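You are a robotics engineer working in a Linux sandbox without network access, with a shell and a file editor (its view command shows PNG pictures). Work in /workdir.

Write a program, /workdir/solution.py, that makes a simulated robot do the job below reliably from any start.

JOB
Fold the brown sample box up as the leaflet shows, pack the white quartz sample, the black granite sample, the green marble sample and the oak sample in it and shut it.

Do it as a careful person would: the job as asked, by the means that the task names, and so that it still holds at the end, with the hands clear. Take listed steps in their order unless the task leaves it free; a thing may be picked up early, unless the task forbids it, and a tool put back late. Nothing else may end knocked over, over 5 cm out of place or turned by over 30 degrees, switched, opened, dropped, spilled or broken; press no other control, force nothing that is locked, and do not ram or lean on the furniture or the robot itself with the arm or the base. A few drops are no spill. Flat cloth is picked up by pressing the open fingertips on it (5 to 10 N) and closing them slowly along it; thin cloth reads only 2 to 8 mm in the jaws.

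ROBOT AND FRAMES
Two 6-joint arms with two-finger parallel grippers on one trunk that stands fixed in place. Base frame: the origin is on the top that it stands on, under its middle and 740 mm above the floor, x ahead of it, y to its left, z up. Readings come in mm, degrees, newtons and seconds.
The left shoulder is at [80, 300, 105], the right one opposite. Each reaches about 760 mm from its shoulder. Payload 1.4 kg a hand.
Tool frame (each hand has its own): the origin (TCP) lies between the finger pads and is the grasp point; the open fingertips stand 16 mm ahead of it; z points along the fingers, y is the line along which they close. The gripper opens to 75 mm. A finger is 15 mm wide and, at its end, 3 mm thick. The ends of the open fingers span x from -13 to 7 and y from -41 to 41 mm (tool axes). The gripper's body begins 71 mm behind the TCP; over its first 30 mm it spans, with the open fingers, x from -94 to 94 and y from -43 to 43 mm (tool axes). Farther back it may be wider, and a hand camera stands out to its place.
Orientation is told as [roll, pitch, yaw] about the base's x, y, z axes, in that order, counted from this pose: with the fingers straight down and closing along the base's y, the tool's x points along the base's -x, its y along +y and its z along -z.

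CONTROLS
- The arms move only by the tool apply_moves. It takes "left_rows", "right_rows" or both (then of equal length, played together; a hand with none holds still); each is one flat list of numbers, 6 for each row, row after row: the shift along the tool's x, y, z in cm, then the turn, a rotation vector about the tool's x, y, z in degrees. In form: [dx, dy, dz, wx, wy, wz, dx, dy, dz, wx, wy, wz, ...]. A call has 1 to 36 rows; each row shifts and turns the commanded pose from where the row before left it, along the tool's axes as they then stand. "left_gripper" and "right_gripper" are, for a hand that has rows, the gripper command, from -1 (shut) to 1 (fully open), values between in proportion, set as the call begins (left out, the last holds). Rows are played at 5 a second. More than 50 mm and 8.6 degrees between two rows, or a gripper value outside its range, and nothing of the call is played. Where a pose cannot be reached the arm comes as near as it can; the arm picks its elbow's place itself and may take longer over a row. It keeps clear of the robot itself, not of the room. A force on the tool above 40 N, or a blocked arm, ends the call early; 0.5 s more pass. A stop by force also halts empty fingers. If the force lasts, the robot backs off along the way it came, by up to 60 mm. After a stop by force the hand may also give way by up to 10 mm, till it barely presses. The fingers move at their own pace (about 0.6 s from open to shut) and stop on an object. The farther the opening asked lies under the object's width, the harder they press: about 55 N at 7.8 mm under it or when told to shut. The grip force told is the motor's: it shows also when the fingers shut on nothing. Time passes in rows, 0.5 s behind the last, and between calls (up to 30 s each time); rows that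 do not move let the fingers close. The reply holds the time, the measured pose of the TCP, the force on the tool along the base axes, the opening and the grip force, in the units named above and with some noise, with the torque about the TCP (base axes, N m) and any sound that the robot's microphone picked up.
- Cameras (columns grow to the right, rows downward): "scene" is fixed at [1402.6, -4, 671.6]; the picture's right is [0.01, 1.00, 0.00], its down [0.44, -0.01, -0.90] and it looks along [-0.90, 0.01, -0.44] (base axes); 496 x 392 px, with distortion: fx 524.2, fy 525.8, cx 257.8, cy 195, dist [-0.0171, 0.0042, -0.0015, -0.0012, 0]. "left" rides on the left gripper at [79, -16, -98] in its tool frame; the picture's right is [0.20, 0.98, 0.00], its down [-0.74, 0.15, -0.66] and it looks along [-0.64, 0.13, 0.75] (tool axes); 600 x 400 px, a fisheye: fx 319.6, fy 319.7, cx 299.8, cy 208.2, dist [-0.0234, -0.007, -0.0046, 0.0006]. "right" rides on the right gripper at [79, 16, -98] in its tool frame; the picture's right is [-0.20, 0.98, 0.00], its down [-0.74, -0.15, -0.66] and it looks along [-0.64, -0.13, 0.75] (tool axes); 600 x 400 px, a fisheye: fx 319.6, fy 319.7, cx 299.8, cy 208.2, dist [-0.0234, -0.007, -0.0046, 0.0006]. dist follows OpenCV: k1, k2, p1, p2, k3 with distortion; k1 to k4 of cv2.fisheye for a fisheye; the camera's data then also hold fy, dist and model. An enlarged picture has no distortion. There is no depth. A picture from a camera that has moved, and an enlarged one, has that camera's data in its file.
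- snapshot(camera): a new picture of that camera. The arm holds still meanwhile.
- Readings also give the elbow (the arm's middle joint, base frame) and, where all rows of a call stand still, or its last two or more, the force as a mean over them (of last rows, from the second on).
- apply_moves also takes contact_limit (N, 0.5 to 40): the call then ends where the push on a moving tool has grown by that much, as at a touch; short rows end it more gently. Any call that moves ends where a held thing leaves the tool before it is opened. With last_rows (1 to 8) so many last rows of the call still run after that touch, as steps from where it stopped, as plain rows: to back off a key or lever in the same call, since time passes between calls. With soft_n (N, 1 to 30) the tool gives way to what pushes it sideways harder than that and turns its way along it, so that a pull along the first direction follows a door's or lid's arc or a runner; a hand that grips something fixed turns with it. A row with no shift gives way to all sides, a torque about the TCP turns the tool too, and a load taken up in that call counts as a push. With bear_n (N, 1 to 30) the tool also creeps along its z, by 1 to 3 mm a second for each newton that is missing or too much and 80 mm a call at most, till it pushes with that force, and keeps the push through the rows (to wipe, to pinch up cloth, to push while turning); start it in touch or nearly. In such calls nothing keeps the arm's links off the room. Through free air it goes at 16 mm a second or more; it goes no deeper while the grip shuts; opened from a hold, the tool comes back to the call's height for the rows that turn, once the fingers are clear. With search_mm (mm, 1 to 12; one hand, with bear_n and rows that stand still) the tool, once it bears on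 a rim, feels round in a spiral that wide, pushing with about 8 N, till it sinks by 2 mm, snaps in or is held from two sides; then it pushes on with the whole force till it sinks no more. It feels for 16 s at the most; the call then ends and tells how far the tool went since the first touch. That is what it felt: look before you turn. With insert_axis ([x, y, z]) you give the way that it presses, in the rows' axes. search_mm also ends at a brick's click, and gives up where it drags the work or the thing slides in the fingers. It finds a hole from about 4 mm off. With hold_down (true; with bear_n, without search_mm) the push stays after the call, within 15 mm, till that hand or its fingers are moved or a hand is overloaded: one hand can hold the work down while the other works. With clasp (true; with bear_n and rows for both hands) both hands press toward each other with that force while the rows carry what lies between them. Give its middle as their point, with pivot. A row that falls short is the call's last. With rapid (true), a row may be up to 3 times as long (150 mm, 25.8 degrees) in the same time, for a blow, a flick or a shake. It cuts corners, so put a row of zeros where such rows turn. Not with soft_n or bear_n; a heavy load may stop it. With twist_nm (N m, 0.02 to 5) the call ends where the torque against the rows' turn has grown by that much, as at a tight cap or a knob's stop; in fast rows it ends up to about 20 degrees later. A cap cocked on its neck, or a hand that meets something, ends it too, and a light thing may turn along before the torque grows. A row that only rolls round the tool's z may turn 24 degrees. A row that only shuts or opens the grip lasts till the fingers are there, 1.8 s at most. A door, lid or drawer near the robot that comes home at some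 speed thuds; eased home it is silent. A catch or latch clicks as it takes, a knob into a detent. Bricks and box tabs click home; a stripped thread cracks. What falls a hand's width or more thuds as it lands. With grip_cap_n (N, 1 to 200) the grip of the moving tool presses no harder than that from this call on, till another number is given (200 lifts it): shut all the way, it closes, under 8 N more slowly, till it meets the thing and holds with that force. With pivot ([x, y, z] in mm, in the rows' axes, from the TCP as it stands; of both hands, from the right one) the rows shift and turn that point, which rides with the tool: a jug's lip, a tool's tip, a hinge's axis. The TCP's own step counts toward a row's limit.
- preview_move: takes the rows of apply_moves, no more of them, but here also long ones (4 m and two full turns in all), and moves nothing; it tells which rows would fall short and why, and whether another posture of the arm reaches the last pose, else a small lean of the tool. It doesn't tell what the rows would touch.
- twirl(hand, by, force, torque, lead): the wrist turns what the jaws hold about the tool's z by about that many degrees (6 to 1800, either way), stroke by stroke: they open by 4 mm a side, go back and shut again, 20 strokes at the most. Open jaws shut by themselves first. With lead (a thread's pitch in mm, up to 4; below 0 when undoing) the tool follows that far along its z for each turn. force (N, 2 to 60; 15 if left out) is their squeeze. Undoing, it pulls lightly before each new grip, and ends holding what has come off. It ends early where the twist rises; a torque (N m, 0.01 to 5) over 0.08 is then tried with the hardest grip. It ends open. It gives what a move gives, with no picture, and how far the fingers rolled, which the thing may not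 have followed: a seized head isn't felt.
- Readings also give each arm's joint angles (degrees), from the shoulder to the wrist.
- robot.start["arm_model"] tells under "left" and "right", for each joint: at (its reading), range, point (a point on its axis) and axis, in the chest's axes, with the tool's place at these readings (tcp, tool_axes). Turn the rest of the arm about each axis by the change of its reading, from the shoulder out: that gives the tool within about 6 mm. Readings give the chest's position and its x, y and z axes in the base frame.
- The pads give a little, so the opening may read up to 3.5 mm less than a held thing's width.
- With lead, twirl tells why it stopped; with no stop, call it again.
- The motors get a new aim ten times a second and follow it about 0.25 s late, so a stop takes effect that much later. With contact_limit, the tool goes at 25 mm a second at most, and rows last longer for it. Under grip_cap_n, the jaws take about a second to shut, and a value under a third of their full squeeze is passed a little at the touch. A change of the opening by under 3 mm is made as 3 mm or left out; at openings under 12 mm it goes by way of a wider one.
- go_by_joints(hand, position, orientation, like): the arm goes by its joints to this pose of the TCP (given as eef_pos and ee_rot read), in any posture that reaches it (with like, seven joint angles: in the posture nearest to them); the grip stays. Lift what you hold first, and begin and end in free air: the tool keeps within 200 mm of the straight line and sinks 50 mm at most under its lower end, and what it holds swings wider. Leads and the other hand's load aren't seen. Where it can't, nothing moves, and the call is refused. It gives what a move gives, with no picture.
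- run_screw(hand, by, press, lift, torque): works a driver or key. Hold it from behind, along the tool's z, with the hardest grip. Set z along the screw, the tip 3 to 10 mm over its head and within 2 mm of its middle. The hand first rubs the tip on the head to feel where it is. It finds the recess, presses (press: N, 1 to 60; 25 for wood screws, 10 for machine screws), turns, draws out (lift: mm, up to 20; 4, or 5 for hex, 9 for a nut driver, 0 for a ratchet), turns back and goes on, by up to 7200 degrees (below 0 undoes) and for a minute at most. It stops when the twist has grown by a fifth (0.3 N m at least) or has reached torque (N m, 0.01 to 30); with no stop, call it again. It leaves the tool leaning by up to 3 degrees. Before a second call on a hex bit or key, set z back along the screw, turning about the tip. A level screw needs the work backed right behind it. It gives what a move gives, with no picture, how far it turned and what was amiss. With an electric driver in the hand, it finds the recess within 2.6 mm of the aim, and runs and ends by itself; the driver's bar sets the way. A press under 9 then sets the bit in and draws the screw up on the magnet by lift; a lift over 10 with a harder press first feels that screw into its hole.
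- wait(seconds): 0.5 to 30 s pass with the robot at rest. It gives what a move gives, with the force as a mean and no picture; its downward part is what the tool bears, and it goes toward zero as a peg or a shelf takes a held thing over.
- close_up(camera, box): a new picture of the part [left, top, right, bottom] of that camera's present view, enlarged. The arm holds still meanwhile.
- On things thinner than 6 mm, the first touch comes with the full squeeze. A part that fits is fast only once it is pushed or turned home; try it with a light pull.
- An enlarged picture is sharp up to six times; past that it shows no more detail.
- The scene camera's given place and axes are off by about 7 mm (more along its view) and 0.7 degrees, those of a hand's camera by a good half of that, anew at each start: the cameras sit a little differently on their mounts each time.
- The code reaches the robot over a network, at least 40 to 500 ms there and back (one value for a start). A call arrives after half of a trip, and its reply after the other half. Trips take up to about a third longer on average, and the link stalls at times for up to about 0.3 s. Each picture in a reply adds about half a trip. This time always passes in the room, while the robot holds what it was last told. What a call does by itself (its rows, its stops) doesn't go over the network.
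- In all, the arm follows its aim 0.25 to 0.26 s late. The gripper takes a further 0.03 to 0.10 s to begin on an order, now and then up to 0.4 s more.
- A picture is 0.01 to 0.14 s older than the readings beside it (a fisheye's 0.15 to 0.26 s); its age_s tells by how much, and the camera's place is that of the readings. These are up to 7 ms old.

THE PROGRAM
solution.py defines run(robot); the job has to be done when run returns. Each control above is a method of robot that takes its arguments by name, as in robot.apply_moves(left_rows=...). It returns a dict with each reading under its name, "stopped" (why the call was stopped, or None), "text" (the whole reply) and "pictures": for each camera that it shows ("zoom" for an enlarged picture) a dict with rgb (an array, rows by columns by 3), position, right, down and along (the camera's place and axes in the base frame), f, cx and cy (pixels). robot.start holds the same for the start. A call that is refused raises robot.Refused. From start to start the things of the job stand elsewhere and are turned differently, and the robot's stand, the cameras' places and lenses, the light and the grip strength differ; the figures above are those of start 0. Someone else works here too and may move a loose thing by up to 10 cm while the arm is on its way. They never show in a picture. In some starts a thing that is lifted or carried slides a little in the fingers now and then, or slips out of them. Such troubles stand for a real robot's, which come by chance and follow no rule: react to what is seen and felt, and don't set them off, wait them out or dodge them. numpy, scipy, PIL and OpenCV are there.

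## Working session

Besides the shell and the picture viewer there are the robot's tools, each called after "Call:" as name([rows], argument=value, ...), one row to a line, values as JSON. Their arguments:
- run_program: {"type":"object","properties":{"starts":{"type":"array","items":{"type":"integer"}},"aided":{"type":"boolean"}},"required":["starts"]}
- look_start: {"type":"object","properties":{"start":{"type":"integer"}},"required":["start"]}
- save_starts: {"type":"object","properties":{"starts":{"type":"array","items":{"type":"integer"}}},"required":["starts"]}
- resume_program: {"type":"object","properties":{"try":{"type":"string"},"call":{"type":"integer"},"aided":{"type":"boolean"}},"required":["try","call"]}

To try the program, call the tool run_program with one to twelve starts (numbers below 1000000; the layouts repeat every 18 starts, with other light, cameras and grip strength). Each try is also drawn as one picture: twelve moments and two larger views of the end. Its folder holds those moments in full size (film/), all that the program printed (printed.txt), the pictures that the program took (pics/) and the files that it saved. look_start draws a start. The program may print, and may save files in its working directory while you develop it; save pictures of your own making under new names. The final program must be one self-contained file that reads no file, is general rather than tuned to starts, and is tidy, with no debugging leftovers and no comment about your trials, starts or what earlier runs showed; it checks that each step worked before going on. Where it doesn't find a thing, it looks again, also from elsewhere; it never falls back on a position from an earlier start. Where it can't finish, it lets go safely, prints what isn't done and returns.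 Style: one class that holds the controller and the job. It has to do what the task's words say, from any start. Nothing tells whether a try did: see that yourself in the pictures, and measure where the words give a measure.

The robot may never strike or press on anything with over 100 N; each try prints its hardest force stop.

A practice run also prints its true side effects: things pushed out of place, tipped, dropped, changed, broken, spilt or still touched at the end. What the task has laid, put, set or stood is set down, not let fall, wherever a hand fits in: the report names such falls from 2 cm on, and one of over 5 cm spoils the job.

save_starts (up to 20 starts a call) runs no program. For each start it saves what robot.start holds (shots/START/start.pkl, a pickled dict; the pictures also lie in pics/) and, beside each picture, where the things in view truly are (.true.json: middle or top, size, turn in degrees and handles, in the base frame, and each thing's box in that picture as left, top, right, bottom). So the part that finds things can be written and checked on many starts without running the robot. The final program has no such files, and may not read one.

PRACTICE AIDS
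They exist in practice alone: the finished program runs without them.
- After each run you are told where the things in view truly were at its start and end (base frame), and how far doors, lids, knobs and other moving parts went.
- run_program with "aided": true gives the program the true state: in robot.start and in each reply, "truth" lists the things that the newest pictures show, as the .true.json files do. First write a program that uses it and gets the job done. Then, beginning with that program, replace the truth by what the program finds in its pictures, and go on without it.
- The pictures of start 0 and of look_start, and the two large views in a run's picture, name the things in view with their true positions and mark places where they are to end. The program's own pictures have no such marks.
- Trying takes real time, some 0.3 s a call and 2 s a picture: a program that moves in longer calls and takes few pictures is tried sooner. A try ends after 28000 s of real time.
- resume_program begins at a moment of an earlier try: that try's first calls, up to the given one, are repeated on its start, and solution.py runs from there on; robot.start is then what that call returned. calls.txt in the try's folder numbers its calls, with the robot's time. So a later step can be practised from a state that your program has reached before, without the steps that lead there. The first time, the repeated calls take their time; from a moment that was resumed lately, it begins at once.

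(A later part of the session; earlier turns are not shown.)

```bash
cd /workdir; cat src/a_geometry.py src/b_box.py
```

```text
"""Folds a flat mailer box as its leaflet shows, packs four samples in it and shuts it.

Lengths are in mm, angles in degrees, forces in N. Points are in the base frame unless they are said
to be in the box's frame: origin in the middle of its floor, X to its right, Y toward its lid.
"""
import re
from collections import Counter, namedtuple
from contextlib import suppress
from functools import cache, partial, reduce
from itertools import islice, product

import cv2
import numpy as np
from scipy import ndimage, optimize
from scipy.sparse import csgraph, csr_matrix
from scipy.spatial.transform import Rotation

# ------------------------------------------------------------------------------------ geometry

EX, EY, UP = np.eye(3)
ZERO = np.zeros(3)
DOWN = np.diag([-1., 1., -1.])


def cos_sin(degrees):
    return np.cos(np.radians(degrees)), np.sin(np.radians(degrees))


def wrap(degrees):
    return (degrees + 180) % 360 - 180


def length(vectors):
    return np.sqrt(dot(vectors, vectors))


def dot(a, b):
    return np.einsum('...i,...i', a, b)


def in_parts(function, rows):
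    """Works through many rows a part at a time, which bounds the memory that it takes."""
    return np.concatenate([function(part) for part in np.array_split(rows, 1 + len(rows) // 600)])


def toward(azimuth):
    c, s = cos_sin(azimuth)
    return np.stack([c, s, 0 * c], -1)


def azimuth_of(vector):
    return np.degrees(np.arctan2(vector[..., 1], vector[..., 0]))


def turn_by(vectors):
    if np.ndim(vectors) == 1:
        return cv2.Rodrigues(np.radians(vectors))[0]
    return Rotation.from_rotvec(np.radians(vectors).reshape(-1, 3)).as_matrix().reshape(*vectors.shape, 3)


def turn_of(axes):
    return np.degrees(Rotation.from_matrix(axes).as_rotvec())


def tool(heading, lean=0., lean_to=0.):
    """Axes of a hand that points down, its camera behind `heading`, its wrist leant toward `lean_to`."""
    return turn_by(lean * toward(lean_to + 90)) @ turn_by(heading * UP) @ DOWN


def fingers(along, edge):
    """Axes of a hand whose fingers point `along`, with their straight edge toward `edge`."""
    x = edge - along * (edge @ along)
    x = x / length(x)
    return np.stack([x, np.cross(along, x), along], 1)


# ------------------------------------------------------------------------------------ the arms

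HANDS = ('left', 'right')
OTHER = {'left': 'right', 'right': 'left'}
SIDE = {'left': 1, 'right': -1}
FOOT = {hand: np.array([60., 300. * SIDE[hand], 105.]) for hand in HANDS}
LOW = np.array([-148., -88., 2., -88., -88., -118.])
HIGH = np.array([148., 118., 175., 88., 88., 118.])
STRETCHED = np.array([0., 0., 32., 0., 0., 0.])
STIFFNESS = np.array([80., 80., 80., 10., 10., 10.])          # N m / rad
MOST_TRAIL = np.array([9., 9., 9., 13.5, 13.5, 13.5])         # joints that trail their command by more count as blocked,
MOST_LAG = 96.                                                # and so do fingertips that lie farther from it
UPPER_ARM, FOREARM, FOREARM_BEND, WRIST_LINK = 264., 252.24, 13.76, 74.
FULL_GRIP = 200.
TIP = np.array([-3., 0., 16.])                                # the fingertips' middle, from the TCP
WRIST_TO_TIP = np.array([44., 0., 166.3]) + TIP


def links(hand, joints):
    """Origins [..., 5, 3] and axes [..., 5, 3, 3] of foot, upper arm, forearm, wrist and fingertips."""
    swing, q2, q3, q4, q5, q6 = np.moveaxis(joints, -1, 0)
    out, side = toward(swing), toward(swing + 90)

    def pitched(angle):
        c, s = cos_sin(angle[..., None])
        return np.stack([c * out - s * UP, side, s * out + c * UP], -1)

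    foot, upper, fore, wrist = map(pitched, (0 * q2, q2, q2 + q3 - FOREARM_BEND, q2 + q3 + q4))
    (c5, s5), (c6, s6) = cos_sin(q5[..., None]), cos_sin(q6[..., None])
    across = c5 * side - s5 * wrist[..., 2]
    tip = np.stack([c6 * wrist[..., 0] + s6 * across, c6 * across - s6 * wrist[..., 0],
                    c5 * wrist[..., 2] + s5 * side], -1)
    steps = [FOOT[hand] + 0 * out, 20 * out, UPPER_ARM * upper[..., 2],
             FOREARM * fore[..., 2] + WRIST_LINK * wrist[..., 2], tip @ WRIST_TO_TIP]
    return np.cumsum(np.stack(steps, -2), -2), np.stack([foot, upper, fore, wrist, tip], -3)


def forward(hand, joints):
    origins, axes = links(hand, joints)
    return origins[..., 4, :], axes[..., 4, :, :]


def inverse(hand, tip, axes):
    """Joint angles for a pose of the fingertips; not a number where it lies beyond the arm's length."""
    wrist = tip - axes @ WRIST_TO_TIP - FOOT[hand]
    swing = azimuth_of(wrist)
    out, side, x, z = toward(swing), toward(swing + 90), axes[..., 0], axes[..., 2]
    pitch = np.degrees(np.arctan2(dot(z, out), z[..., 2]))
    pitch = (pitch + 45) % 360 - 45
    c, s = cos_sin(pitch)
    far, high = dot(wrist, out) - WRIST_LINK * s - 20, wrist[..., 2] - WRIST_LINK * c
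    cosine = (far ** 2 + high ** 2 - UPPER_ARM ** 2 - FOREARM ** 2) / (2 * UPPER_ARM * FOREARM)
    bend = np.arccos(np.where(abs(cosine) <= 1, cosine, np.nan))
    q2 = np.degrees(np.arctan2(far, high) - np.arctan2(FOREARM * np.sin(bend), UPPER_ARM + FOREARM * np.cos(bend)))
    q3 = np.degrees(bend) + FOREARM_BEND
    level = c[..., None] * out - s[..., None] * UP
    q5 = np.degrees(np.arcsin(np.clip(dot(z, side), -1, 1)))
    q6 = np.degrees(np.arctan2(dot(np.cross(level, x), z), dot(level, x)))
    return np.stack([swing, q2, q3, pitch - q2 - q3, q5, q6], -1)


def joints_for(hand, aim):
    """Joint angles for aims. Where its wrist would bend too far, a hand leans toward its foot: more so high up."""
    joints = inverse(hand, aim.tip, aim.axes)
    lean = np.clip(1.3 * np.nan_to_num(joints[..., 3] - 82), 0, np.interp(aim.tip[..., 2], [45, 75], [2, 15]))
    return inverse(hand, aim.tip, turn_by(lean[..., None] * toward(joints[..., 0] - 90)) @ aim.axes)


def spare(joints):
    """How far the joints are from their limits, and the elbow from being stretched."""
    return np.nan_to_num(np.minimum(joints - LOW - STRETCHED, HIGH - joints), nan=-99.).min(-1)


def levers(hand, joints):
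    """Joint torques (N m) for each newton of push at the fingertips, and for each N m of twist."""
    origins, axes = links(hand, joints)
    points = origins[..., [0, 1, 2, 3, 3, 3], :]
    points[..., 3, :] -= WRIST_LINK * axes[..., 3, :, 2]
    side = axes[..., 0, :, 1]
    about = np.stack([axes[..., 0, :, 2], side, side, side, -axes[..., 3, :, 0], axes[..., 4, :, 2]], -2)
    return np.cross(about, origins[..., 4:, :] - points) / 1000, about


def bent(hand, joints, push, twist):
    """The joint angles to ask for, so that the soft arm stands at `joints` while it pushes and twists."""
    per_push, per_twist = levers(hand, joints)
    return joints + np.degrees((dot(per_push, push[..., None, :]) + dot(per_twist, twist[..., None, :])) / STIFFNESS)


# An arm's bulk as balls: link, middle in that link's axes, radius. The fingers' balls come last.
BULK = np.array(
    [(0, 0, 0, z, 56) for z in (-65, 0)]
    + [(1, 0, 0, z, 42) for z in (60, 115, 170, 220, 264)]
    + [(2, -55 + 55 * t, 0, 25 + 227 * t, 37) for t in np.linspace(0, .85, 6)]
    + [(3, 0, 0, -74, 48)] + [(3, x, 0, 0, 42) for x in (-65, -25, 15)]
    + [(4, -41, 0, -145, 33)] + [(4, x, y, -102, 24) for x in (-72, -41, -10) for y in (-22, 22)]
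    + [(4, 40, -8, -110, 17), (4, 82, -16, -116, 19)]
    + [(4, x, y * (r - 5), z, r) for x, z, r in ((0, -6, 6), (0, -28, 9), (0, -56, 12), (-25, -30, 9), (-52, -58, 12))
       for y in (-1, 1)], float)
RADII = BULK[:, 4]
FIRST_FOREARM, FIRST_WRIST, FIRST_HAND, FIRST_FINGER = 7, 13, 17, len(BULK) - 10
BERTHS = RADII + 45 * (np.arange(len(BULK)) == FIRST_FOREARM)           # the robot keeps each arm well off the other's elbow
TABLE_WEIGHT = np.where(np.arange(len(BULK)) < FIRST_FINGER, 1, 3)      # fingers have to come close to the table
TABLE_GRACE = np.where(BULK[:, 3] == -6, 99, 0)
POLE_RADIUS, POLE_FOOT_RADIUS, POLE_FOOT_HEIGHT = 28., 50., 95.
KEEP_OFF = np.array([(0, 0, 35, 65)] + [(x, side * y, z, radius) for side in (1, -1)
                                        for x, y, z, radius in ((60, 300, 90, 78), (72, 220, 40, 40), (72, 380, 40, 40))], float)


def hand_balls(hand, tip, axes, jaws):
    """Middles [..., ball, 3] of the balls that make up a hand."""
    local = BULK[FIRST_HAND:, 1:4] * [1, SIDE[hand], 1]
    apart = np.sign(local * EY) * (np.arange(FIRST_HAND, len(BULK)) >= FIRST_FINGER)[:, None] / 2
    return tip[..., None, :] + (local + apart * np.asarray(jaws)[..., None, None]) @ np.swapaxes(axes, -1, -2)


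def balls(hand, joints, jaws):
    """Middles [..., ball, 3] of the balls that make up an arm."""
    origins, axes = links(hand, np.nan_to_num(joints))
    parts = [origins[..., link, None, :] + BULK[BULK[:, 0] == link, 1:4] @ np.swapaxes(axes[..., link, :, :], -1, -2)
             for link in range(4)]
    return np.concatenate(parts + [hand_balls(hand, origins[..., 4, :], axes[..., 4, :, :], jaws)], -2)


def gap_between(a, radii_a, b, radii_b):
    """The least gap between two sets of balls."""
    square = dot(a, a)[..., :, None] + dot(b, b)[..., None, :] - 2 * a @ np.swapaxes(b, -1, -2)
    return (np.sqrt(np.maximum(square, 0)) - radii_a[:, None] - radii_b).min((-1, -2))


def gap_between_arms(a, b):
    return gap_between(a[..., 2:, :], BERTHS[2:], b[..., 2:, :], BERTHS[2:])


def gap_to_robot(middles, pole=POLE_RADIUS):
    """An arm's least gap to the camera pole, to the zones that the robot keeps its hands out of, and to its own upper arm."""
    return np.min([(length(middles[..., 2:, :2]) - pole - RADII[2:]).min(-1),
                   gap_between(middles[..., FIRST_WRIST:, :], RADII[FIRST_WRIST:], KEEP_OFF[:, :3], KEEP_OFF[:, 3]),
                   gap_between(middles[..., FIRST_HAND:, :], RADII[FIRST_HAND:] + 4, middles[..., 2:FIRST_FOREARM, :], RADII[2:FIRST_FOREARM])], 0)


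def gap_to_table(middles):
    return ((middles[..., 2] - RADII) * TABLE_WEIGHT + TABLE_GRACE)[..., 2:].min(-1)


# ------------------------------------------------------------------------------------ the box

CARD = 3.
HALF, WALL = 76.5, 48.                  # the floor's half width between creases; the walls' height
EAR_CREASE, TOP_CREASE, INNER_CREASE = 73.2, -124.5, -131.2
LID_CREASE, FLAP_CREASE, WING_CREASE = 124.5, 267.7, 71.8
FRONT_END, TAB_END, FLAP_END = -175.5, -178.7, 307.
NAME, END = {-1: 'left', 1: 'right'}, {-1: 'front', 1: 'back'}
FRONT = -90
Panel = namedtuple('Panel', 'parent crease outward outline')


def mirrored(half):
    return half + [(-x, y) for x, y in reversed(half)]


def flat_panels():
    """Each panel of the flat blank: what it hangs on, a point of that crease, its way outward, its outline."""
    panels = {
        'floor': Panel(None, None, None, mirrored([(HALF, -HALF), (HALF, HALF)])),
        'front wall': Panel('floor', (0, -HALF), -EY, mirrored([(75.5, TOP_CREASE), (75.5, -HALF)])),
        'wall top': Panel('front wall', (0, TOP_CREASE), -EY, mirrored([(72.5, INNER_CREASE), (72.5, TOP_CREASE)])),
        'inner wall': Panel('wall top', (0, INNER_CREASE), -EY, mirrored([
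            (26, FRONT_END), (26, TAB_END), (58, TAB_END), (58, FRONT_END), (71.7, FRONT_END), (71.7, INNER_CREASE)])),
        'back wall': Panel('floor', (0, HALF), EY, mirrored([(75.5, HALF), (75.5, LID_CREASE)])),
        'lid': Panel('back wall', (0, LID_CREASE), EY, mirrored([(WING_CREASE, LID_CREASE), (WING_CREASE, FLAP_CREASE)])),
        'lid flap': Panel('lid', (0, FLAP_CREASE), EY, mirrored([(66, FLAP_CREASE), (55, FLAP_END)]))}
    for sign, name in NAME.items():
        def outline(*points):
            return [(sign * x, y) for x, y in points[::sign]]

        side = f'{name} side'
        panels[side] = Panel('floor', (sign * HALF, 0), sign * EX, outline(
            (HALF, -EAR_CREASE), (124.3, -EAR_CREASE), (124.3, EAR_CREASE), (HALF, EAR_CREASE)))
        panels[f'{name} front ear'] = Panel(side, (0, -EAR_CREASE), -EY, outline(
            (78.5, -131.7), (111, -131.7), (122.4, -113), (122.4, -EAR_CREASE), (78.5, -EAR_CREASE)))
        panels[f'{name} back ear'] = Panel(side, (0, EAR_CREASE), EY, outline(
            (78.5, EAR_CREASE), (122.4, EAR_CREASE), (122.4, 110), (113, 129.3), (78.5, 129.3)))
        panels[f'{name} lid wing'] = Panel('lid', (sign * WING_CREASE, 0), sign * EX, outline(
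            (WING_CREASE, 131.5), (84, 134), (101, 152), (111, 176), (111, 245), (WING_CREASE, 259)))
    return panels


PANELS = flat_panels()
CREASES = [name for name in PANELS if name != 'floor']
POINT_OWNERS = [name for name, panel in PANELS.items() for _ in range(2 * len(panel.outline) + 1)]
LOCKED = {'front wall': 90, 'wall top': 85, 'inner wall': 95,
          **{f'{name} {part}': 89 for name in NAME.values() for part in ('side', 'front ear')}}

LAID_OUT, AJAR = {'back wall': 0, 'lid': 0}, {'back wall': 90, 'lid': 64}


def hangs_on(name, creases):
    return name in creases or name != 'floor' and hangs_on(PANELS[name].parent, creases)


LID_PANELS = [name for name in PANELS if hangs_on(name, ['back wall'])]


def folded(angles):
    """For each panel the turn and the shift that take it from the flat blank to its place in the box's frame."""
    places = {'floor': (np.eye(3), ZERO)}
    for name in CREASES:
        panel = PANELS[name]
        point = np.array([*panel.crease, CARD / 2])
        turn = turn_by(angles[name] * np.array([panel.outward[1], -panel.outward[0], 0]))
        axes, shift = places[panel.parent]
        places[name] = axes @ turn, axes @ (point - turn @ point) + shift
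    return places


def card_points(angles):
    """Points spread over the card: where they lie on the flat blank, and where they are in the box's frame."""
    flat, places = [], folded(angles)
    for name, panel in PANELS.items():
        corners = np.array([(x, y, CARD / 2) for x, y in panel.outline])
        flat.append(np.vstack([corners, (corners + np.roll(corners, 1, 0)) / 2, corners.mean(0)]))
    return np.vstack(flat), np.vstack([points @ places[name][0].T + places[name][1] for name, points in zip(PANELS, flat)])


def on_strip(wall, bend, along):
    """How far out and how high a point on the outside of the inner wall is, from the front wall's crease."""
    parts = np.array([(WALL, wall), (TOP_CREASE - INNER_CREASE, wall + min(bend, 90)), (along, wall + bend), (CARD / 2, wall + bend - 90)])
    c, s = cos_sin(parts[:, 1])
    return parts[:, 0] @ c, parts[:, 0] @ s + CARD / 2


def on_lid(back, lid):
    """For these angles of the back wall and the lid: the middle of the lid's crease, and the ways along and into it."""
    c, s = cos_sin(back)
    origin = np.array([0, HALF + WALL * c, CARD / 2 + WALL * s])
    c, s = cos_sin(back + lid)
    return origin, np.array([0, c, s]), np.array([0, -s, c])


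def gap_to_box(middles, radii, angles, names=PANELS):
    """The least gap between balls, given in the box's frame, and these panels."""
    places, gaps = folded(angles), []
    for name in names:
        axes, shift = places[name]
        outline = np.array(PANELS[name].outline)
        flat = (middles - shift) @ axes
        beyond = flat - np.clip(flat, [*outline.min(0), 0], [*outline.max(0), CARD])
        gaps.append((length(beyond) - radii).min(-1))
    return np.min(gaps, 0)


# A pose of the fingertips, with the force and the torque (N m) that they exert and the opening of the jaws.
Aim = namedtuple('Aim', 'tip axes jaws push twist', defaults=[0., ZERO, ZERO])


def raised(aim, by):
    return Aim(aim.tip + by * UP, aim.axes, aim.jaws)


def drawn_back(aim, by):
    return Aim(aim.tip - by * aim.axes[:, 2], aim.axes, aim.jaws)


def by_finger(point, axes, jaws, finger, push=ZERO):
    """The aim that puts the pad of one finger (1 or -1 along the tool's y) on a point."""
    lever = axes[:, 1] * finger * jaws / 2
    return Aim(point - lever, axes, jaws, push, np.cross(lever, push) / 1000)


def across(point, outward, flip):
    """Makes aims for jaws that close across a crease, by the place of one finger's pad (1: the outer finger)."""
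    azimuth = azimuth_of(outward)

    def aim(far, high, jaws, lean=0., push=(0, 0), finger=1):
        return by_finger(point + far * outward + high * UP, tool(azimuth + 90 * flip, lean, azimuth), jaws,
                         -flip * finger, push[0] * outward + push[1] * UP)
    return aim


def swept(at, angle, lean, along, lift):
    """The aim of shut fingers on the edge of a side at this angle, that push along the side and lift it."""
    c, s = cos_sin(angle)
    return at((WALL - 3) * c + 1.5 * s + 3, WALL * s * (1 - .2 * s ** 2), 0, lean, (-along * c - lift * s, lift * c - along * s))


def on_wall(wall, way, lean, jaws=0., tilt=0.):
    """The grip on the wall that lies toward the azimuth `wall`, with the box tipped back by `tilt`."""
    turn, hinge, along = turn_by(-tilt * EX), HALF * EY, wall + 90 * way
    tip = toward(wall) * (HALF + jaws / 4 if wall != FRONT else HALF - CARD) + 15 * toward(along) + 22 * UP
    return Aim(hinge + turn @ (tip - hinge), turn @ tool(along + 180, lean, along), jaws)


def behind_lid(heading, back, lid, far=105., off=2., push=ZERO):
    """The aim of a finger on the lid's outside."""
    origin, along, inward = on_lid(back, lid)
    return Aim(origin + far * along - off * inward, tool(heading, np.interp(back + lid, [100, 160], [36, 25]), 90), 0., push)


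def stacked(aims):
    return Aim(*(np.array(field, float) for field in zip(*aims)))


def picked(aims, index):
    return Aim(*(field[index] for field in aims))


def carried(aim, axes, origin):
    """Aims that are given in a frame, told in the frame outside."""
    def turned(vectors):
        return dot(axes, vectors[..., None, :])

    return Aim(turned(aim.tip) + origin, axes @ aim.axes, aim.jaws, turned(aim.push), turned(aim.twist))


def frame_of(place):
    """Axes and origin of a thing that stands at (x, y, yaw), or of a stack of them."""
    place = np.asarray(place, float)
    x = toward(place[..., 2])
    return np.stack([x, toward(place[..., 2] + 90), UP + 0 * x], -1), place * [1, 1, 0]


def shift_to(place, start):
    shift = np.asarray(place) - start
    shift[..., 2] = wrap(shift[..., 2])
    return shift


def apart(places, place):
    """How far the box's walls have to go between places."""
    return length(shift_to(places, place) * [1, 1, 2.])


def bulk(hand, aim):
    """How far an aim is from the joints' limits, and the arm's balls, as it stands and as it is asked to."""
    joints = joints_for(hand, aim)
    asked = bent(hand, np.nan_to_num(joints), aim.push, aim.twist)
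    standing, sent = balls(hand, joints, aim.jaws), balls(hand, asked, aim.jaws)
    strain = 4 * (MOST_TRAIL - abs(np.nan_to_num(asked - joints))).min(-1)
    lag = length(sent - standing)[..., FIRST_FINGER]
    return np.min([spare(joints), spare(asked), strain, (MOST_LAG - lag) / 3], 0), standing, sent


def clear_of_box(aims, angles, names=PANELS):
    """The least gap between the box and either hand at these aims, leaving out the very fingertips."""
    kept = BULK[FIRST_HAND:, 3] != -6
    return np.min([gap_to_box(hand_balls(hand, aims.tip, aims.axes, aims.jaws)[..., kept, :], RADII[FIRST_HAND:][kept], angles, names)
                   for hand in HANDS], 0)


def presses(points, force, *states, high=2.):
    """Ways [way, aim] for a hand to hold the card down at one of these points, clear of the box in all these states."""
    aims = [Aim(np.array([*point, high]), tool(heading, lean, to), 0., -force * UP) for point in points
            for heading in range(0, 360, 45) for lean in (12, 26, 38) for to in range(0, 360, 45)]
    ways = stacked([stacked([raised(aim, 92 - high * .9), raised(aim, 8), raised(aim, -2), aim]) for aim in aims])
    return picked(ways, np.min([clear_of_box(picked(ways, np.s_[:, -1]), angles) for angles in states], 0) > 4)


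def lid_way(heading, angles, last):
    """The aims of a finger that gets behind the lid, raises the back wall by it and bends the lid over to this angle."""
    back, lid = angles['back wall'], min(angles['lid'], last - 10)
    approach = ((185, 5), (160, 22), (135, 14)) if back + lid < 40 else ((135, 45), (130, 28), (125, 14))
    return ([behind_lid(heading, back, lid, far, off) for far, off in approach]
            + [behind_lid(heading, back + t * (90 - back), lid, 130 - 12 * t, 10 - 8 * t) for t in np.linspace(.2, 1, 5)]
            + [behind_lid(heading, 90, angle, push=-UP * angle / 70) for angle in np.linspace(lid, last, 7)[1:]])


def lid_lifts(angles):
    """Ways [way, aim] to hold the lid ajar."""
    return stacked([stacked(lid_way(heading, angles, AJAR['lid'])) for heading in (0, 180)])


def bearing(hold, push):
    """A hold that also bears against the other hand's push, as far as its own pressure lets it."""
    return hold._replace(push=hold.push + push * [1, 1, 0] * hold.push[..., 2:] / 20)


def drawn_in(hand, outward):
    """A hand held high and near its foot, swung outward by this angle."""
    azimuth = SIDE[hand] * outward
    return Aim(FOOT[hand] * [1, 1, 0] + 235 * toward(azimuth) + 235 * UP, tool(azimuth, 24, azimuth + 180), 75.)


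REST = {hand: drawn_in(hand, 25) for hand in HANDS}

# ------------------------------------------------------------------------------------ the samples

SAMPLE, SAMPLE_HEIGHT, TRAY_FLOOR, GRIP_HEIGHT, CARRYING_HEIGHT = 45., 20., 4., 6., 80.
SLOTS = {'white quartz': (-30, 32), 'black granite': (30, 32), 'green marble': (-30, -26), 'oak': (30, -26)}
PICK_LEANS = (-12, 0, 12, 24)

# ------------------------------------------------------------------------------------ the table

LEAST, FAIR, ENOUGH, AMPLE = 3., 9., 14., 40.                 # room to make do with, to stay for, to plan with, of no more use
BERTH = 28.                                                   # what the sliding box should keep between itself and other things
REGRIP = 10.                                                  # what a new grip on the box costs, in strides of PLACES
CELL = 10.
CELLS = np.stack(np.meshgrid(np.arange(-300, 901, CELL), np.arange(-800, 801, CELL), 0., indexing='ij'), -1)[:, :, 0]
LOW_THINGS, TALL_THINGS = 30., 280.                           # how high they are taken to be
MOUNTS = np.array([(0, 0, POLE_FOOT_RADIUS)] + [(60, side * y, radius) for side in (1, -1) for y, radius in ((225, 45), (300, 56), (375, 45))])
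PLACES = np.stack(np.meshgrid(np.arange(140, 501, 20.), np.arange(-300, 301, 20.), np.arange(-180, 180, 10.), indexing='ij'), -1)


def distances_to(cells):
    """For each cell of the table's map, how far it is from the marked cells; below zero within them."""
    if not cells.any():
        return np.full(cells.shape, 999.)
    return CELL * (ndimage.distance_transform_edt(~cells) - ndimage.distance_transform_edt(cells) + cells - .5)


def largest_patch(cells):
    """The largest group of marked cells, with its gaps and bays filled."""
    labels, patch = ndimage.label(ndimage.binary_closing(cells, np.ones((3, 3)), 2))[0], np.zeros(cells.shape, np.uint8)
    if labels.any():
        corners = np.argwhere(labels.T == 1 + np.bincount(labels.ravel())[1:].argmax())
        cv2.fillConvexPoly(patch, cv2.convexHull(corners.astype(np.int32)), 1)
    return patch > 0


def looked_up(field, points):
    index = ((points[..., :2] - CELLS[0, 0, :2]) / CELL + .5).astype(int)
    return field[index[..., 0].clip(0, field.shape[0] - 1), index[..., 1].clip(0, field.shape[1] - 1)]


# A step of the job: the manoeuvre, its styles for each hand, the ways to hold the box for it (from the box's angles),
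# the angles that it should leave, each with the least that will do, or None where that is not measured,
# the sample that it needs, and the angles that the hold brings about.
Step = namedtuple('Step', 'words script styles holds result sample held', defaults=[None, {}])
MOST_TRIES = 5
Plan = namedtuple('Plan', 'step angles aims holds')
Choice = namedtuple('Choice', 'room hand style aims hold')


def is_done(step, angles):
    return all(angles[name] >= least for name, (_, least) in step.result.items() if least is not None)


def either_hand(*choices):
    return dict.fromkeys(HANDS, list(product(*choices)))


def after(angles, step):
    return {**angles, **{name: angle for name, (angle, _) in step.result.items()}}
```

```bash
cd /workdir; cat src/c_pictures.py src/d_motion.py
```

```text
# ------------------------------------------------------------------------------------ pictures

# A picture with its camera's name and joint angles, the camera's place and axes as seen from the fingertips,
# its edge maps, a function that gives them softened, and which of its pixels are clear of the robot.
Shot = namedtuple('Shot', 'camera picture joints eye axes edges soft clear')
# Points on straight lines: their ways along them, and whether the line is a dark one or a step in colour.
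Lines = namedtuple('Lines', 'points ways dark')
Fit = namedtuple('Fit', 'score match shown state certainty')
# A thing of a sample's size: how clearly it shows, its place, and its share of each sample's colour.
Block = namedtuple('Block', 'merit place shares')
DIRECTIONS = np.arange(0, 180, 15)
GOOD_MATCH = {'scene': .38, 'left': .24, 'right': .24}
MATCH = .2                                                    # the least share of its lines that a picture of the box shows
FINGER = np.array([(14, -4, 4), (14, 7, 4), (-12, -4, 4), (14, -4, -70), (14, 28, -62), (-95, -4, -62), (-95, 15, -62)])

# What is tracked, as one vector: the errors of both arms' joints and of the scene camera, the box's place,
# its creases' angles, and an error of the camera that holds for one picture only.
ERRORS = {'left': slice(0, 6), 'right': slice(6, 12), 'scene': slice(12, 18)}
PLACE, ANGLES, JOLT = slice(18, 21), slice(21, 21 + len(CREASES)), slice(-6, None)
FIRST_DOUBTS = np.r_[[1.5, 1, 1, 1.5, 2, 2.5] * 2, 7, 7, 7, .7, .7, .7, 15, 15, 4, [.3] * len(CREASES), .7, .7, .7, .3, .3, .3]


def pixels(picture, rays):
    """Where rays, given along the camera's right, down and view, meet its picture."""
    x, y, z = np.moveaxis(rays, -1, 0)
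    scale = 1 / np.maximum(z, 1)
    if picture.get('model') == 'fisheye':
        off = np.hypot(x, y) + 1e-9
        angle = np.minimum(np.arctan2(off, z), 1.4)
        scale = angle * np.polyval([*picture['dist'][::-1], 1], angle ** 2) / off
    return np.stack([picture['cx'] + picture['f'] * scale * x, picture['cy'] + picture.get('fy', picture['f']) * scale * y], -1)


def cells_of(image, spots):
    """The rows and columns of an image that lie nearest to these pixels."""
    return (spots[..., 1] + .5).clip(0, image.shape[-2] - 1).astype(int), (spots[..., 0] + .5).clip(0, image.shape[-1] - 1).astype(int)


def direction_across(ways):
    return np.round(azimuth_of(ways) / 15 + 6).astype(int) % len(DIRECTIONS)


def edge_maps(rgb):
    """How strongly [kind, direction, row, column] a picture shows a step in colour (0) and a dark line (1)."""
    red, green, blue = np.log(np.moveaxis(rgb, -1, 0) + np.float32(12))
    tones = np.dstack([(red + green + blue) / 3, 1.25 * (red - blue), 4 * (green - .7 * red - .3 * blue)])
    y, x = np.mgrid[-9:10, -9:10]
    maps = np.zeros((2, len(DIRECTIONS), *red.shape), np.uint8)
    for index, (c, s) in enumerate(zip(*cos_sin(DIRECTIONS))):
        off, fade = x * c + y * s, np.exp(-(y * c - x * s) ** 2 / 24.5)
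        step, bell = off * np.exp(-off ** 2 / 2.4) * fade, np.exp(-off ** 2 / 6.5) * fade
        line = bell * (off ** 2 - np.average(off ** 2, weights=bell))
        strength = np.stack([length(cv2.filter2D(tones, -1, step / abs(step).sum())) / .045,
                             cv2.filter2D(tones[..., 0], -1, line / abs(line).sum()).clip(0) / .0175])
        maps[:, index] = 255 * (strength / (strength + 1)) ** 2
    return maps


def tints(picture):
    """For each pixel, on a log scale: its brightness, its red over blue and its red over green."""
    red, green, blue = np.log(np.moveaxis(cv2.GaussianBlur(picture['rgb'], (0, 0), 1.5), -1, 0) + np.float32(12))
    return np.stack([(red + green + blue) / 3, red - blue, red - green])


def sample_colours(bright, yellow, red):
    """Which pixels have the colour of each sample, in the order of SLOTS."""
    return np.array([(bright > 5.05) & (abs(yellow) < .33), bright < 4.15,
                     (red < .05) & (yellow > .1) & (bright < 5.35), (yellow > .75) & (bright > 4.4)])


def merged(blocks):
    """Joins what several pictures show of the same blocks. Polished stone can glare white, so white counts least."""
    groups = []
    for block in sorted(blocks, key=lambda block: -block.merit):
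        near = [group for group in groups if length((group[0].place - block.place)[:2]) < SAMPLE - 5]
        if not near:
            groups.append([block])
        elif length((near[0][0].place - block.place)[:2]) < SAMPLE / 2:
            near[0].append(block)
    shares = [np.array([block.shares for block in group]) for group in groups]
    return [Block(sum(block.merit for block in group), group[0].place, np.r_[part[:, 0].min(), part[:, 1:].max(0)])
            for group, part in zip(groups, shares)]


def looks_like(shares, name, packed):
    """Whether a block with these shares of each colour can be this sample."""
    shares = {other: share for other, share in zip(SLOTS, shares) if other not in packed}
    return max(shares.values()) <= max(shares[name], .2)


def woody(warmth, yellow, red):
    """Which pixels show wood or card, by their warmth against that of the best lit wood."""
    return ((warmth > -.22) | (yellow > .62) & (warmth > -.6)) & (red < .45)


def softened(maps, reach, around, kind=np.float32):
    """Edge maps that forgive a miss of `reach` cells, less what the grain shows in the cells around."""
    disc, softs = cv2.getStructuringElement(cv2.MORPH_ELLIPSE, (2 * reach + 1,) * 2), np.empty(maps.shape, kind)
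    for index in np.ndindex(maps.shape[:2]):
        soft = cv2.GaussianBlur(cv2.dilate(maps[index], disc), (0, 0), reach) / np.float32(255)
        softs[index] = soft - ndimage.uniform_filter(soft, around) - .02
    return softs


def along_outline(corners, step):
    """Points spread along an outline's longer sides, and their ways."""
    corners = np.array([(x, y, 0.) for x, y in corners])
    for start, way in zip(corners, np.roll(corners, -1, 0) - corners):
        count = round(length(way) / step)
        for part in (np.arange(count) + .5) / max(count, 1):
            yield start + part * way, way / length(way)


def flat_lines():
    """The edges, creases and slots of the flat blank on both of its faces, and the panel that each point is on."""
    def on_crease(point, name):
        return name != 'floor' and abs((point[:2] - PANELS[name].crease) @ PANELS[name].outward[:2]) < .1

    rows = [((sign * x, -69.3, CARD), EX, True, 0) for sign in NAME for x in (31, 42, 53)]
    for index, (name, panel) in enumerate(PANELS.items()):
        for point, way in along_outline(panel.outline, 9):
            if not any(on_crease(point, child) for child in CREASES if PANELS[child].parent == name):
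                rows += [(point + height * UP, way, on_crease(point, name), index) for height in (0, CARD)]
    *lines, owners = map(np.array, zip(*rows))
    return Lines(*lines), owners


FLAT_LINES, OWNERS = flat_lines()
BOUNDS = np.array([(np.min(panel.outline, 0), np.max(panel.outline, 0)) for panel in PANELS.values()])


def box_lines(angles, eye):
    """The card's lines in the box's frame, and how well an eye sees them there. Those of a panel seen edge-on fall together."""
    axes, shifts = map(np.array, zip(*folded(angles).values()))
    points, ways = dot(axes[OWNERS], FLAT_LINES.points[:, None]) + shifts[OWNERS], dot(axes[OWNERS], FLAT_LINES.ways[:, None])
    flat = np.array([0] + [angles[name] for name in CREASES])[OWNERS] < 25
    lines = Lines(points, ways, FLAT_LINES.dark & flat)
    if eye is None:
        return lines, None
    starts, ends = (points - shifts[:, None]) @ axes, (eye - shifts[:, None]) @ axes
    share = (CARD / 2 - starts[..., 2]) / (ends - starts + 1e-9)[..., 2]
    met = (starts + share[..., None] * (ends - starts))[..., :2]
    hidden = (share > 0) & (share < 1) & (met > BOUNDS[:, :1] - .1).all(-1) & (met < BOUNDS[:, 1:] + .1).all(-1)
    slant = abs(ends[OWNERS, 0, 2] - CARD / 2) / length(eye - points)
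    return lines, ~hidden.any(0) * np.clip(slant / .12, .3, 1)


def mount_error(shots, jaws):
    """The shift of a hand's camera that puts the open fingertips where these pictures show them."""
    shot, grey = shots[0], np.max([shot.picture['rgb'] for shot in shots], 0).mean(-1)

    def spots(points, shift=ZERO):
        return pixels(shot.picture, (points - shot.eye - shift) @ shot.axes)

    tips, shown = np.array([(10, side * (jaws / 2 + 1.5), .5) for side in (-1, 1)]), []
    for tip in tips:
        patch = tip + np.arange(-36, 26, .25)[:, None, None] * UP + np.arange(-18, 18, .25)[:, None] * EY
        view = ndimage.gaussian_filter(ndimage.map_coordinates(grey, spots(patch).T[::-1], order=1).T, 1)
        finger, behind = np.percentile(view[:20], 8), np.median(view[-40:])
        labels = ndimage.label(view < (finger + behind) / 2)[0]
        part = labels == np.bincount(labels[:5].ravel(), labels[:5].ravel() > 0).argmax()
        end = np.flatnonzero(part.sum(1) >= 6).max(initial=0)
        if behind < 1.7 * finger or not 40 < end < len(view) - 8 or part[end - 12].sum() > 40:
            return None
        shown.append(spots(patch[end, part[end - 5]].mean(0)))
    return optimize.least_squares(lambda shift: np.r_[(spots(tips, shift) - shown).ravel() / .6, shift / 3], ZERO).x


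def sample_lines():
    corners = mirrored([(SAMPLE / 2, -SAMPLE / 2), (SAMPLE / 2, SAMPLE / 2)])
    rows = [(point + (TRAY_FLOOR + height) * UP, way, False) for point, way in along_outline(corners, 9) for height in (0, SAMPLE_HEIGHT)]
    return Lines(*map(np.array, zip(*rows)))


def square_grid(middle, count, cell):
    steps = cell * np.arange(-count, count + 1)
    return np.stack(np.meshgrid(middle[0] + steps, middle[1] + steps, 0., indexing='ij'), -1)[:, :, 0]


def peaks_of(merits, places, count, spacing):
    """The indices of the highest merits whose places lie well apart."""
    merits, peaks = merits.copy(), []
    for _ in range(count):
        peaks.append(np.unravel_index(merits.argmax(), merits.shape))
        merits[spacing(places, places[peaks[-1]]) < 1] = -np.inf
    return peaks


def viewpoints(hand, target, distances):
    """Aims from which a hand's camera shows a point above its fingers."""
    axes = np.array([tool(heading, lean, azimuth_of(FOOT[hand] - target)) for heading in range(0, 360, 30) for lean in (0, 15, 30)])
    return stacked([Aim(target - turn @ [82 - .34 * far, -16 * SIDE[hand], .94 * far - 114], turn, 75.) for turn in axes for far in distances])


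class BoxPacker:
    """The controller and the job. A step that fails raises RuntimeError."""

    def __init__(self, robot):
        self.robot = robot
        self.reading = robot.start
        self.offset = {camera: np.zeros(6) for camera in ERRORS}
        self.mount = {hand: ZERO for hand in HANDS}
        self.place, self.angles = np.array([-999., 0, 0]), dict.fromkeys(CREASES, 0.)
        self.doubts = np.diag(FIRST_DOUBTS ** 2)
        self.samples, self.packed, self.carrying = {}, [], None
        self.lenses, self.tray = {}, np.zeros(CELLS.shape[:2], bool)
        self.to_thing = self.to_tall = self.to_void = np.full(CELLS.shape[:2], 999.)
        self.known_rooms = {}
        self.worker, self.holding, self.level, self.rehearsal = None, None, 0., None
        self.sent, self.in_step = {hand: self.read(hand) for hand in HANDS}, set()
        self.aim = {hand: Aim(*self.sent[hand], 75.) for hand in HANDS}
        self.heard, self.squeeze, self.tries, self.setbacks = '', FULL_GRIP, Counter(), Counter()

    # -------------------------------------------------------------------------------- moving

    def call(self, control, **arguments):
        reply = getattr(self.robot, control)(**arguments)
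        if 'left_eef_pos' in reply:
            self.reading = reply
        self.heard += ''.join(line for line in reply['text'].split('\n') if line.startswith('heard'))
        return reply

    @property
    def locked(self):
        return 'click' in self.heard

    def read(self, hand):
        """The fingertips' pose as the motors tell it."""
        axes = Rotation.from_euler('xyz', self.reading[f'{hand}_ee_rot'], degrees=True).as_matrix() @ DOWN
        return np.array(self.reading[f'{hand}_eef_pos'], float) + axes @ TIP, axes

    def joints(self, hand):
        return inverse(hand, *self.read(hand)) + self.offset[hand]

    def pose(self, hand):
        return forward(hand, self.joints(hand))

    def jaws(self, hand):
        return self.reading[f'{hand}_opening']

    def felt(self, hand):
        """The force that the fingertips exert, from how far the soft joints trail their command."""
        joints = inverse(hand, *self.read(hand))
        torque = STIFFNESS * np.radians(inverse(hand, *self.sent[hand]) - joints)
        weight = np.array([1, 1, 1, 4, 4, 4.])
        return np.linalg.lstsq(levers(hand, joints)[0] * weight[:, None], torque * weight, rcond=None)[0]

    def resync(self, hand):
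        """In free air: gives the arm a known command, from which the rows count on, if a stop has left that in doubt."""
        if hand in self.in_step:
            return
        tip, axes = self.read(hand)
        tip = tip + 10 * UP
        with suppress(self.robot.Refused):
            self.call('go_by_joints', hand=hand, position=(tip - axes @ TIP).tolist(),
                      orientation=Rotation.from_matrix(axes @ DOWN).as_euler('xyz', degrees=True).tolist(),
                      like=list(self.reading[f'{hand}_joint angles']))
            self.sent[hand] = tip, axes
            self.in_step.add(hand)
        self.aim[hand] = Aim(*self.pose(hand), self.aim[hand].jaws)

    def move(self, ways, mm=30., still=0):
        """Takes the hands through their lists of aims together, by at most `mm` a row."""
        steps = {hand: [] for hand in ways}
        for index in range(max(map(len, ways.values()))):
            legs = {hand: (self.aim[hand], way[min(index, len(way) - 1)]) for hand, way in ways.items()}
            turns = {hand: turn_of(a.axes.T @ b.axes) for hand, (a, b) in legs.items()}
            count = int(np.ceil(max(max(length(b.tip - a.tip) / mm, length(turns[hand]) / 8, length(b.push - a.push) / 3.5, .5)
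                                    for hand, (a, b) in legs.items())))
            for hand, (a, b) in legs.items():
                steps[hand] += [Aim(a.tip + t * (b.tip - a.tip), a.axes @ turn_by(t * turns[hand]), b.jaws,
                                    a.push + t * (b.push - a.push), a.twist + t * (b.twist - a.twist))
                                for t in np.arange(1, count + 1) / count]
                self.aim[hand] = b
        poses = {}
        for hand, aims in steps.items():
            aims = stacked(aims + aims[-1:] * still)
            joints = joints_for(hand, aims)
            if spare(joints).min() < -8:
                self.aim.update({hand: Aim(*self.pose(hand), self.jaws(hand)) for hand in ways})
                raise RuntimeError(f'the {hand} hand does not reach')
            asked = bent(hand, joints, aims.push, aims.twist) - self.offset[hand]
            poses[hand] = list(zip(*forward(hand, np.clip(asked, LOW + 1, HIGH - 1))))
        self.play(poses)

    def play(self, poses):
        """Sends poses as rows. The jaws get the opening of the hands' last aims."""
        index, count = 0, len(next(iter(poses.values())))
        while index < count:
            rows, reached = {hand: [] for hand in poses}, []
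            while index < count and len(reached) < 36:
                shifts, turns = {}, {}
                for hand in poses:
                    (tip, axes), (next_tip, next_axes) = self.sent[hand], poses[hand][index]
                    shifts[hand] = (next_tip - next_axes @ TIP - tip + axes @ TIP) @ axes
                    turns[hand] = turn_of(axes.T @ next_axes)
                parts = 1 + int(max(max(length(shifts[hand]) / 49, length(turns[hand]) / 8.5) for hand in poses))
                for hand in poses:
                    tip, axes = self.sent[hand]
                    rows[hand] += [*(shifts[hand] / parts / 10), *(turns[hand] / parts)]
                    next_axes = axes @ turn_by(turns[hand] / parts)
                    self.sent[hand] = tip + axes @ shifts[hand] / parts + (next_axes - axes) @ TIP, next_axes
                reached.append(index)
                index += parts == 1
            reply = self.call('apply_moves', grip_cap_n=self.squeeze,
                              **{f'{hand}_rows': np.round(rows[hand], 4).tolist() for hand in poses},
                              **{f'{hand}_gripper': float(np.clip(self.aim[hand].jaws / 37.5 - 1, -1, 1)) for hand in poses})
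            trouble = reply['stopped'] or 'short by' in reply['text'] and 'a move fell short'
            if trouble:
                self.sent, self.in_step = {hand: self.read(hand) for hand in HANDS}, set()
                if 'left the tool' not in trouble or self.carrying:
                    self.aim = {hand: Aim(*self.pose(hand), self.aim[hand].jaws) for hand in HANDS}
                    raise RuntimeError(trouble)
                index = reached[int(re.search(r'row (\d+)|$', trouble).group(1) or len(reached)) - 1]
```

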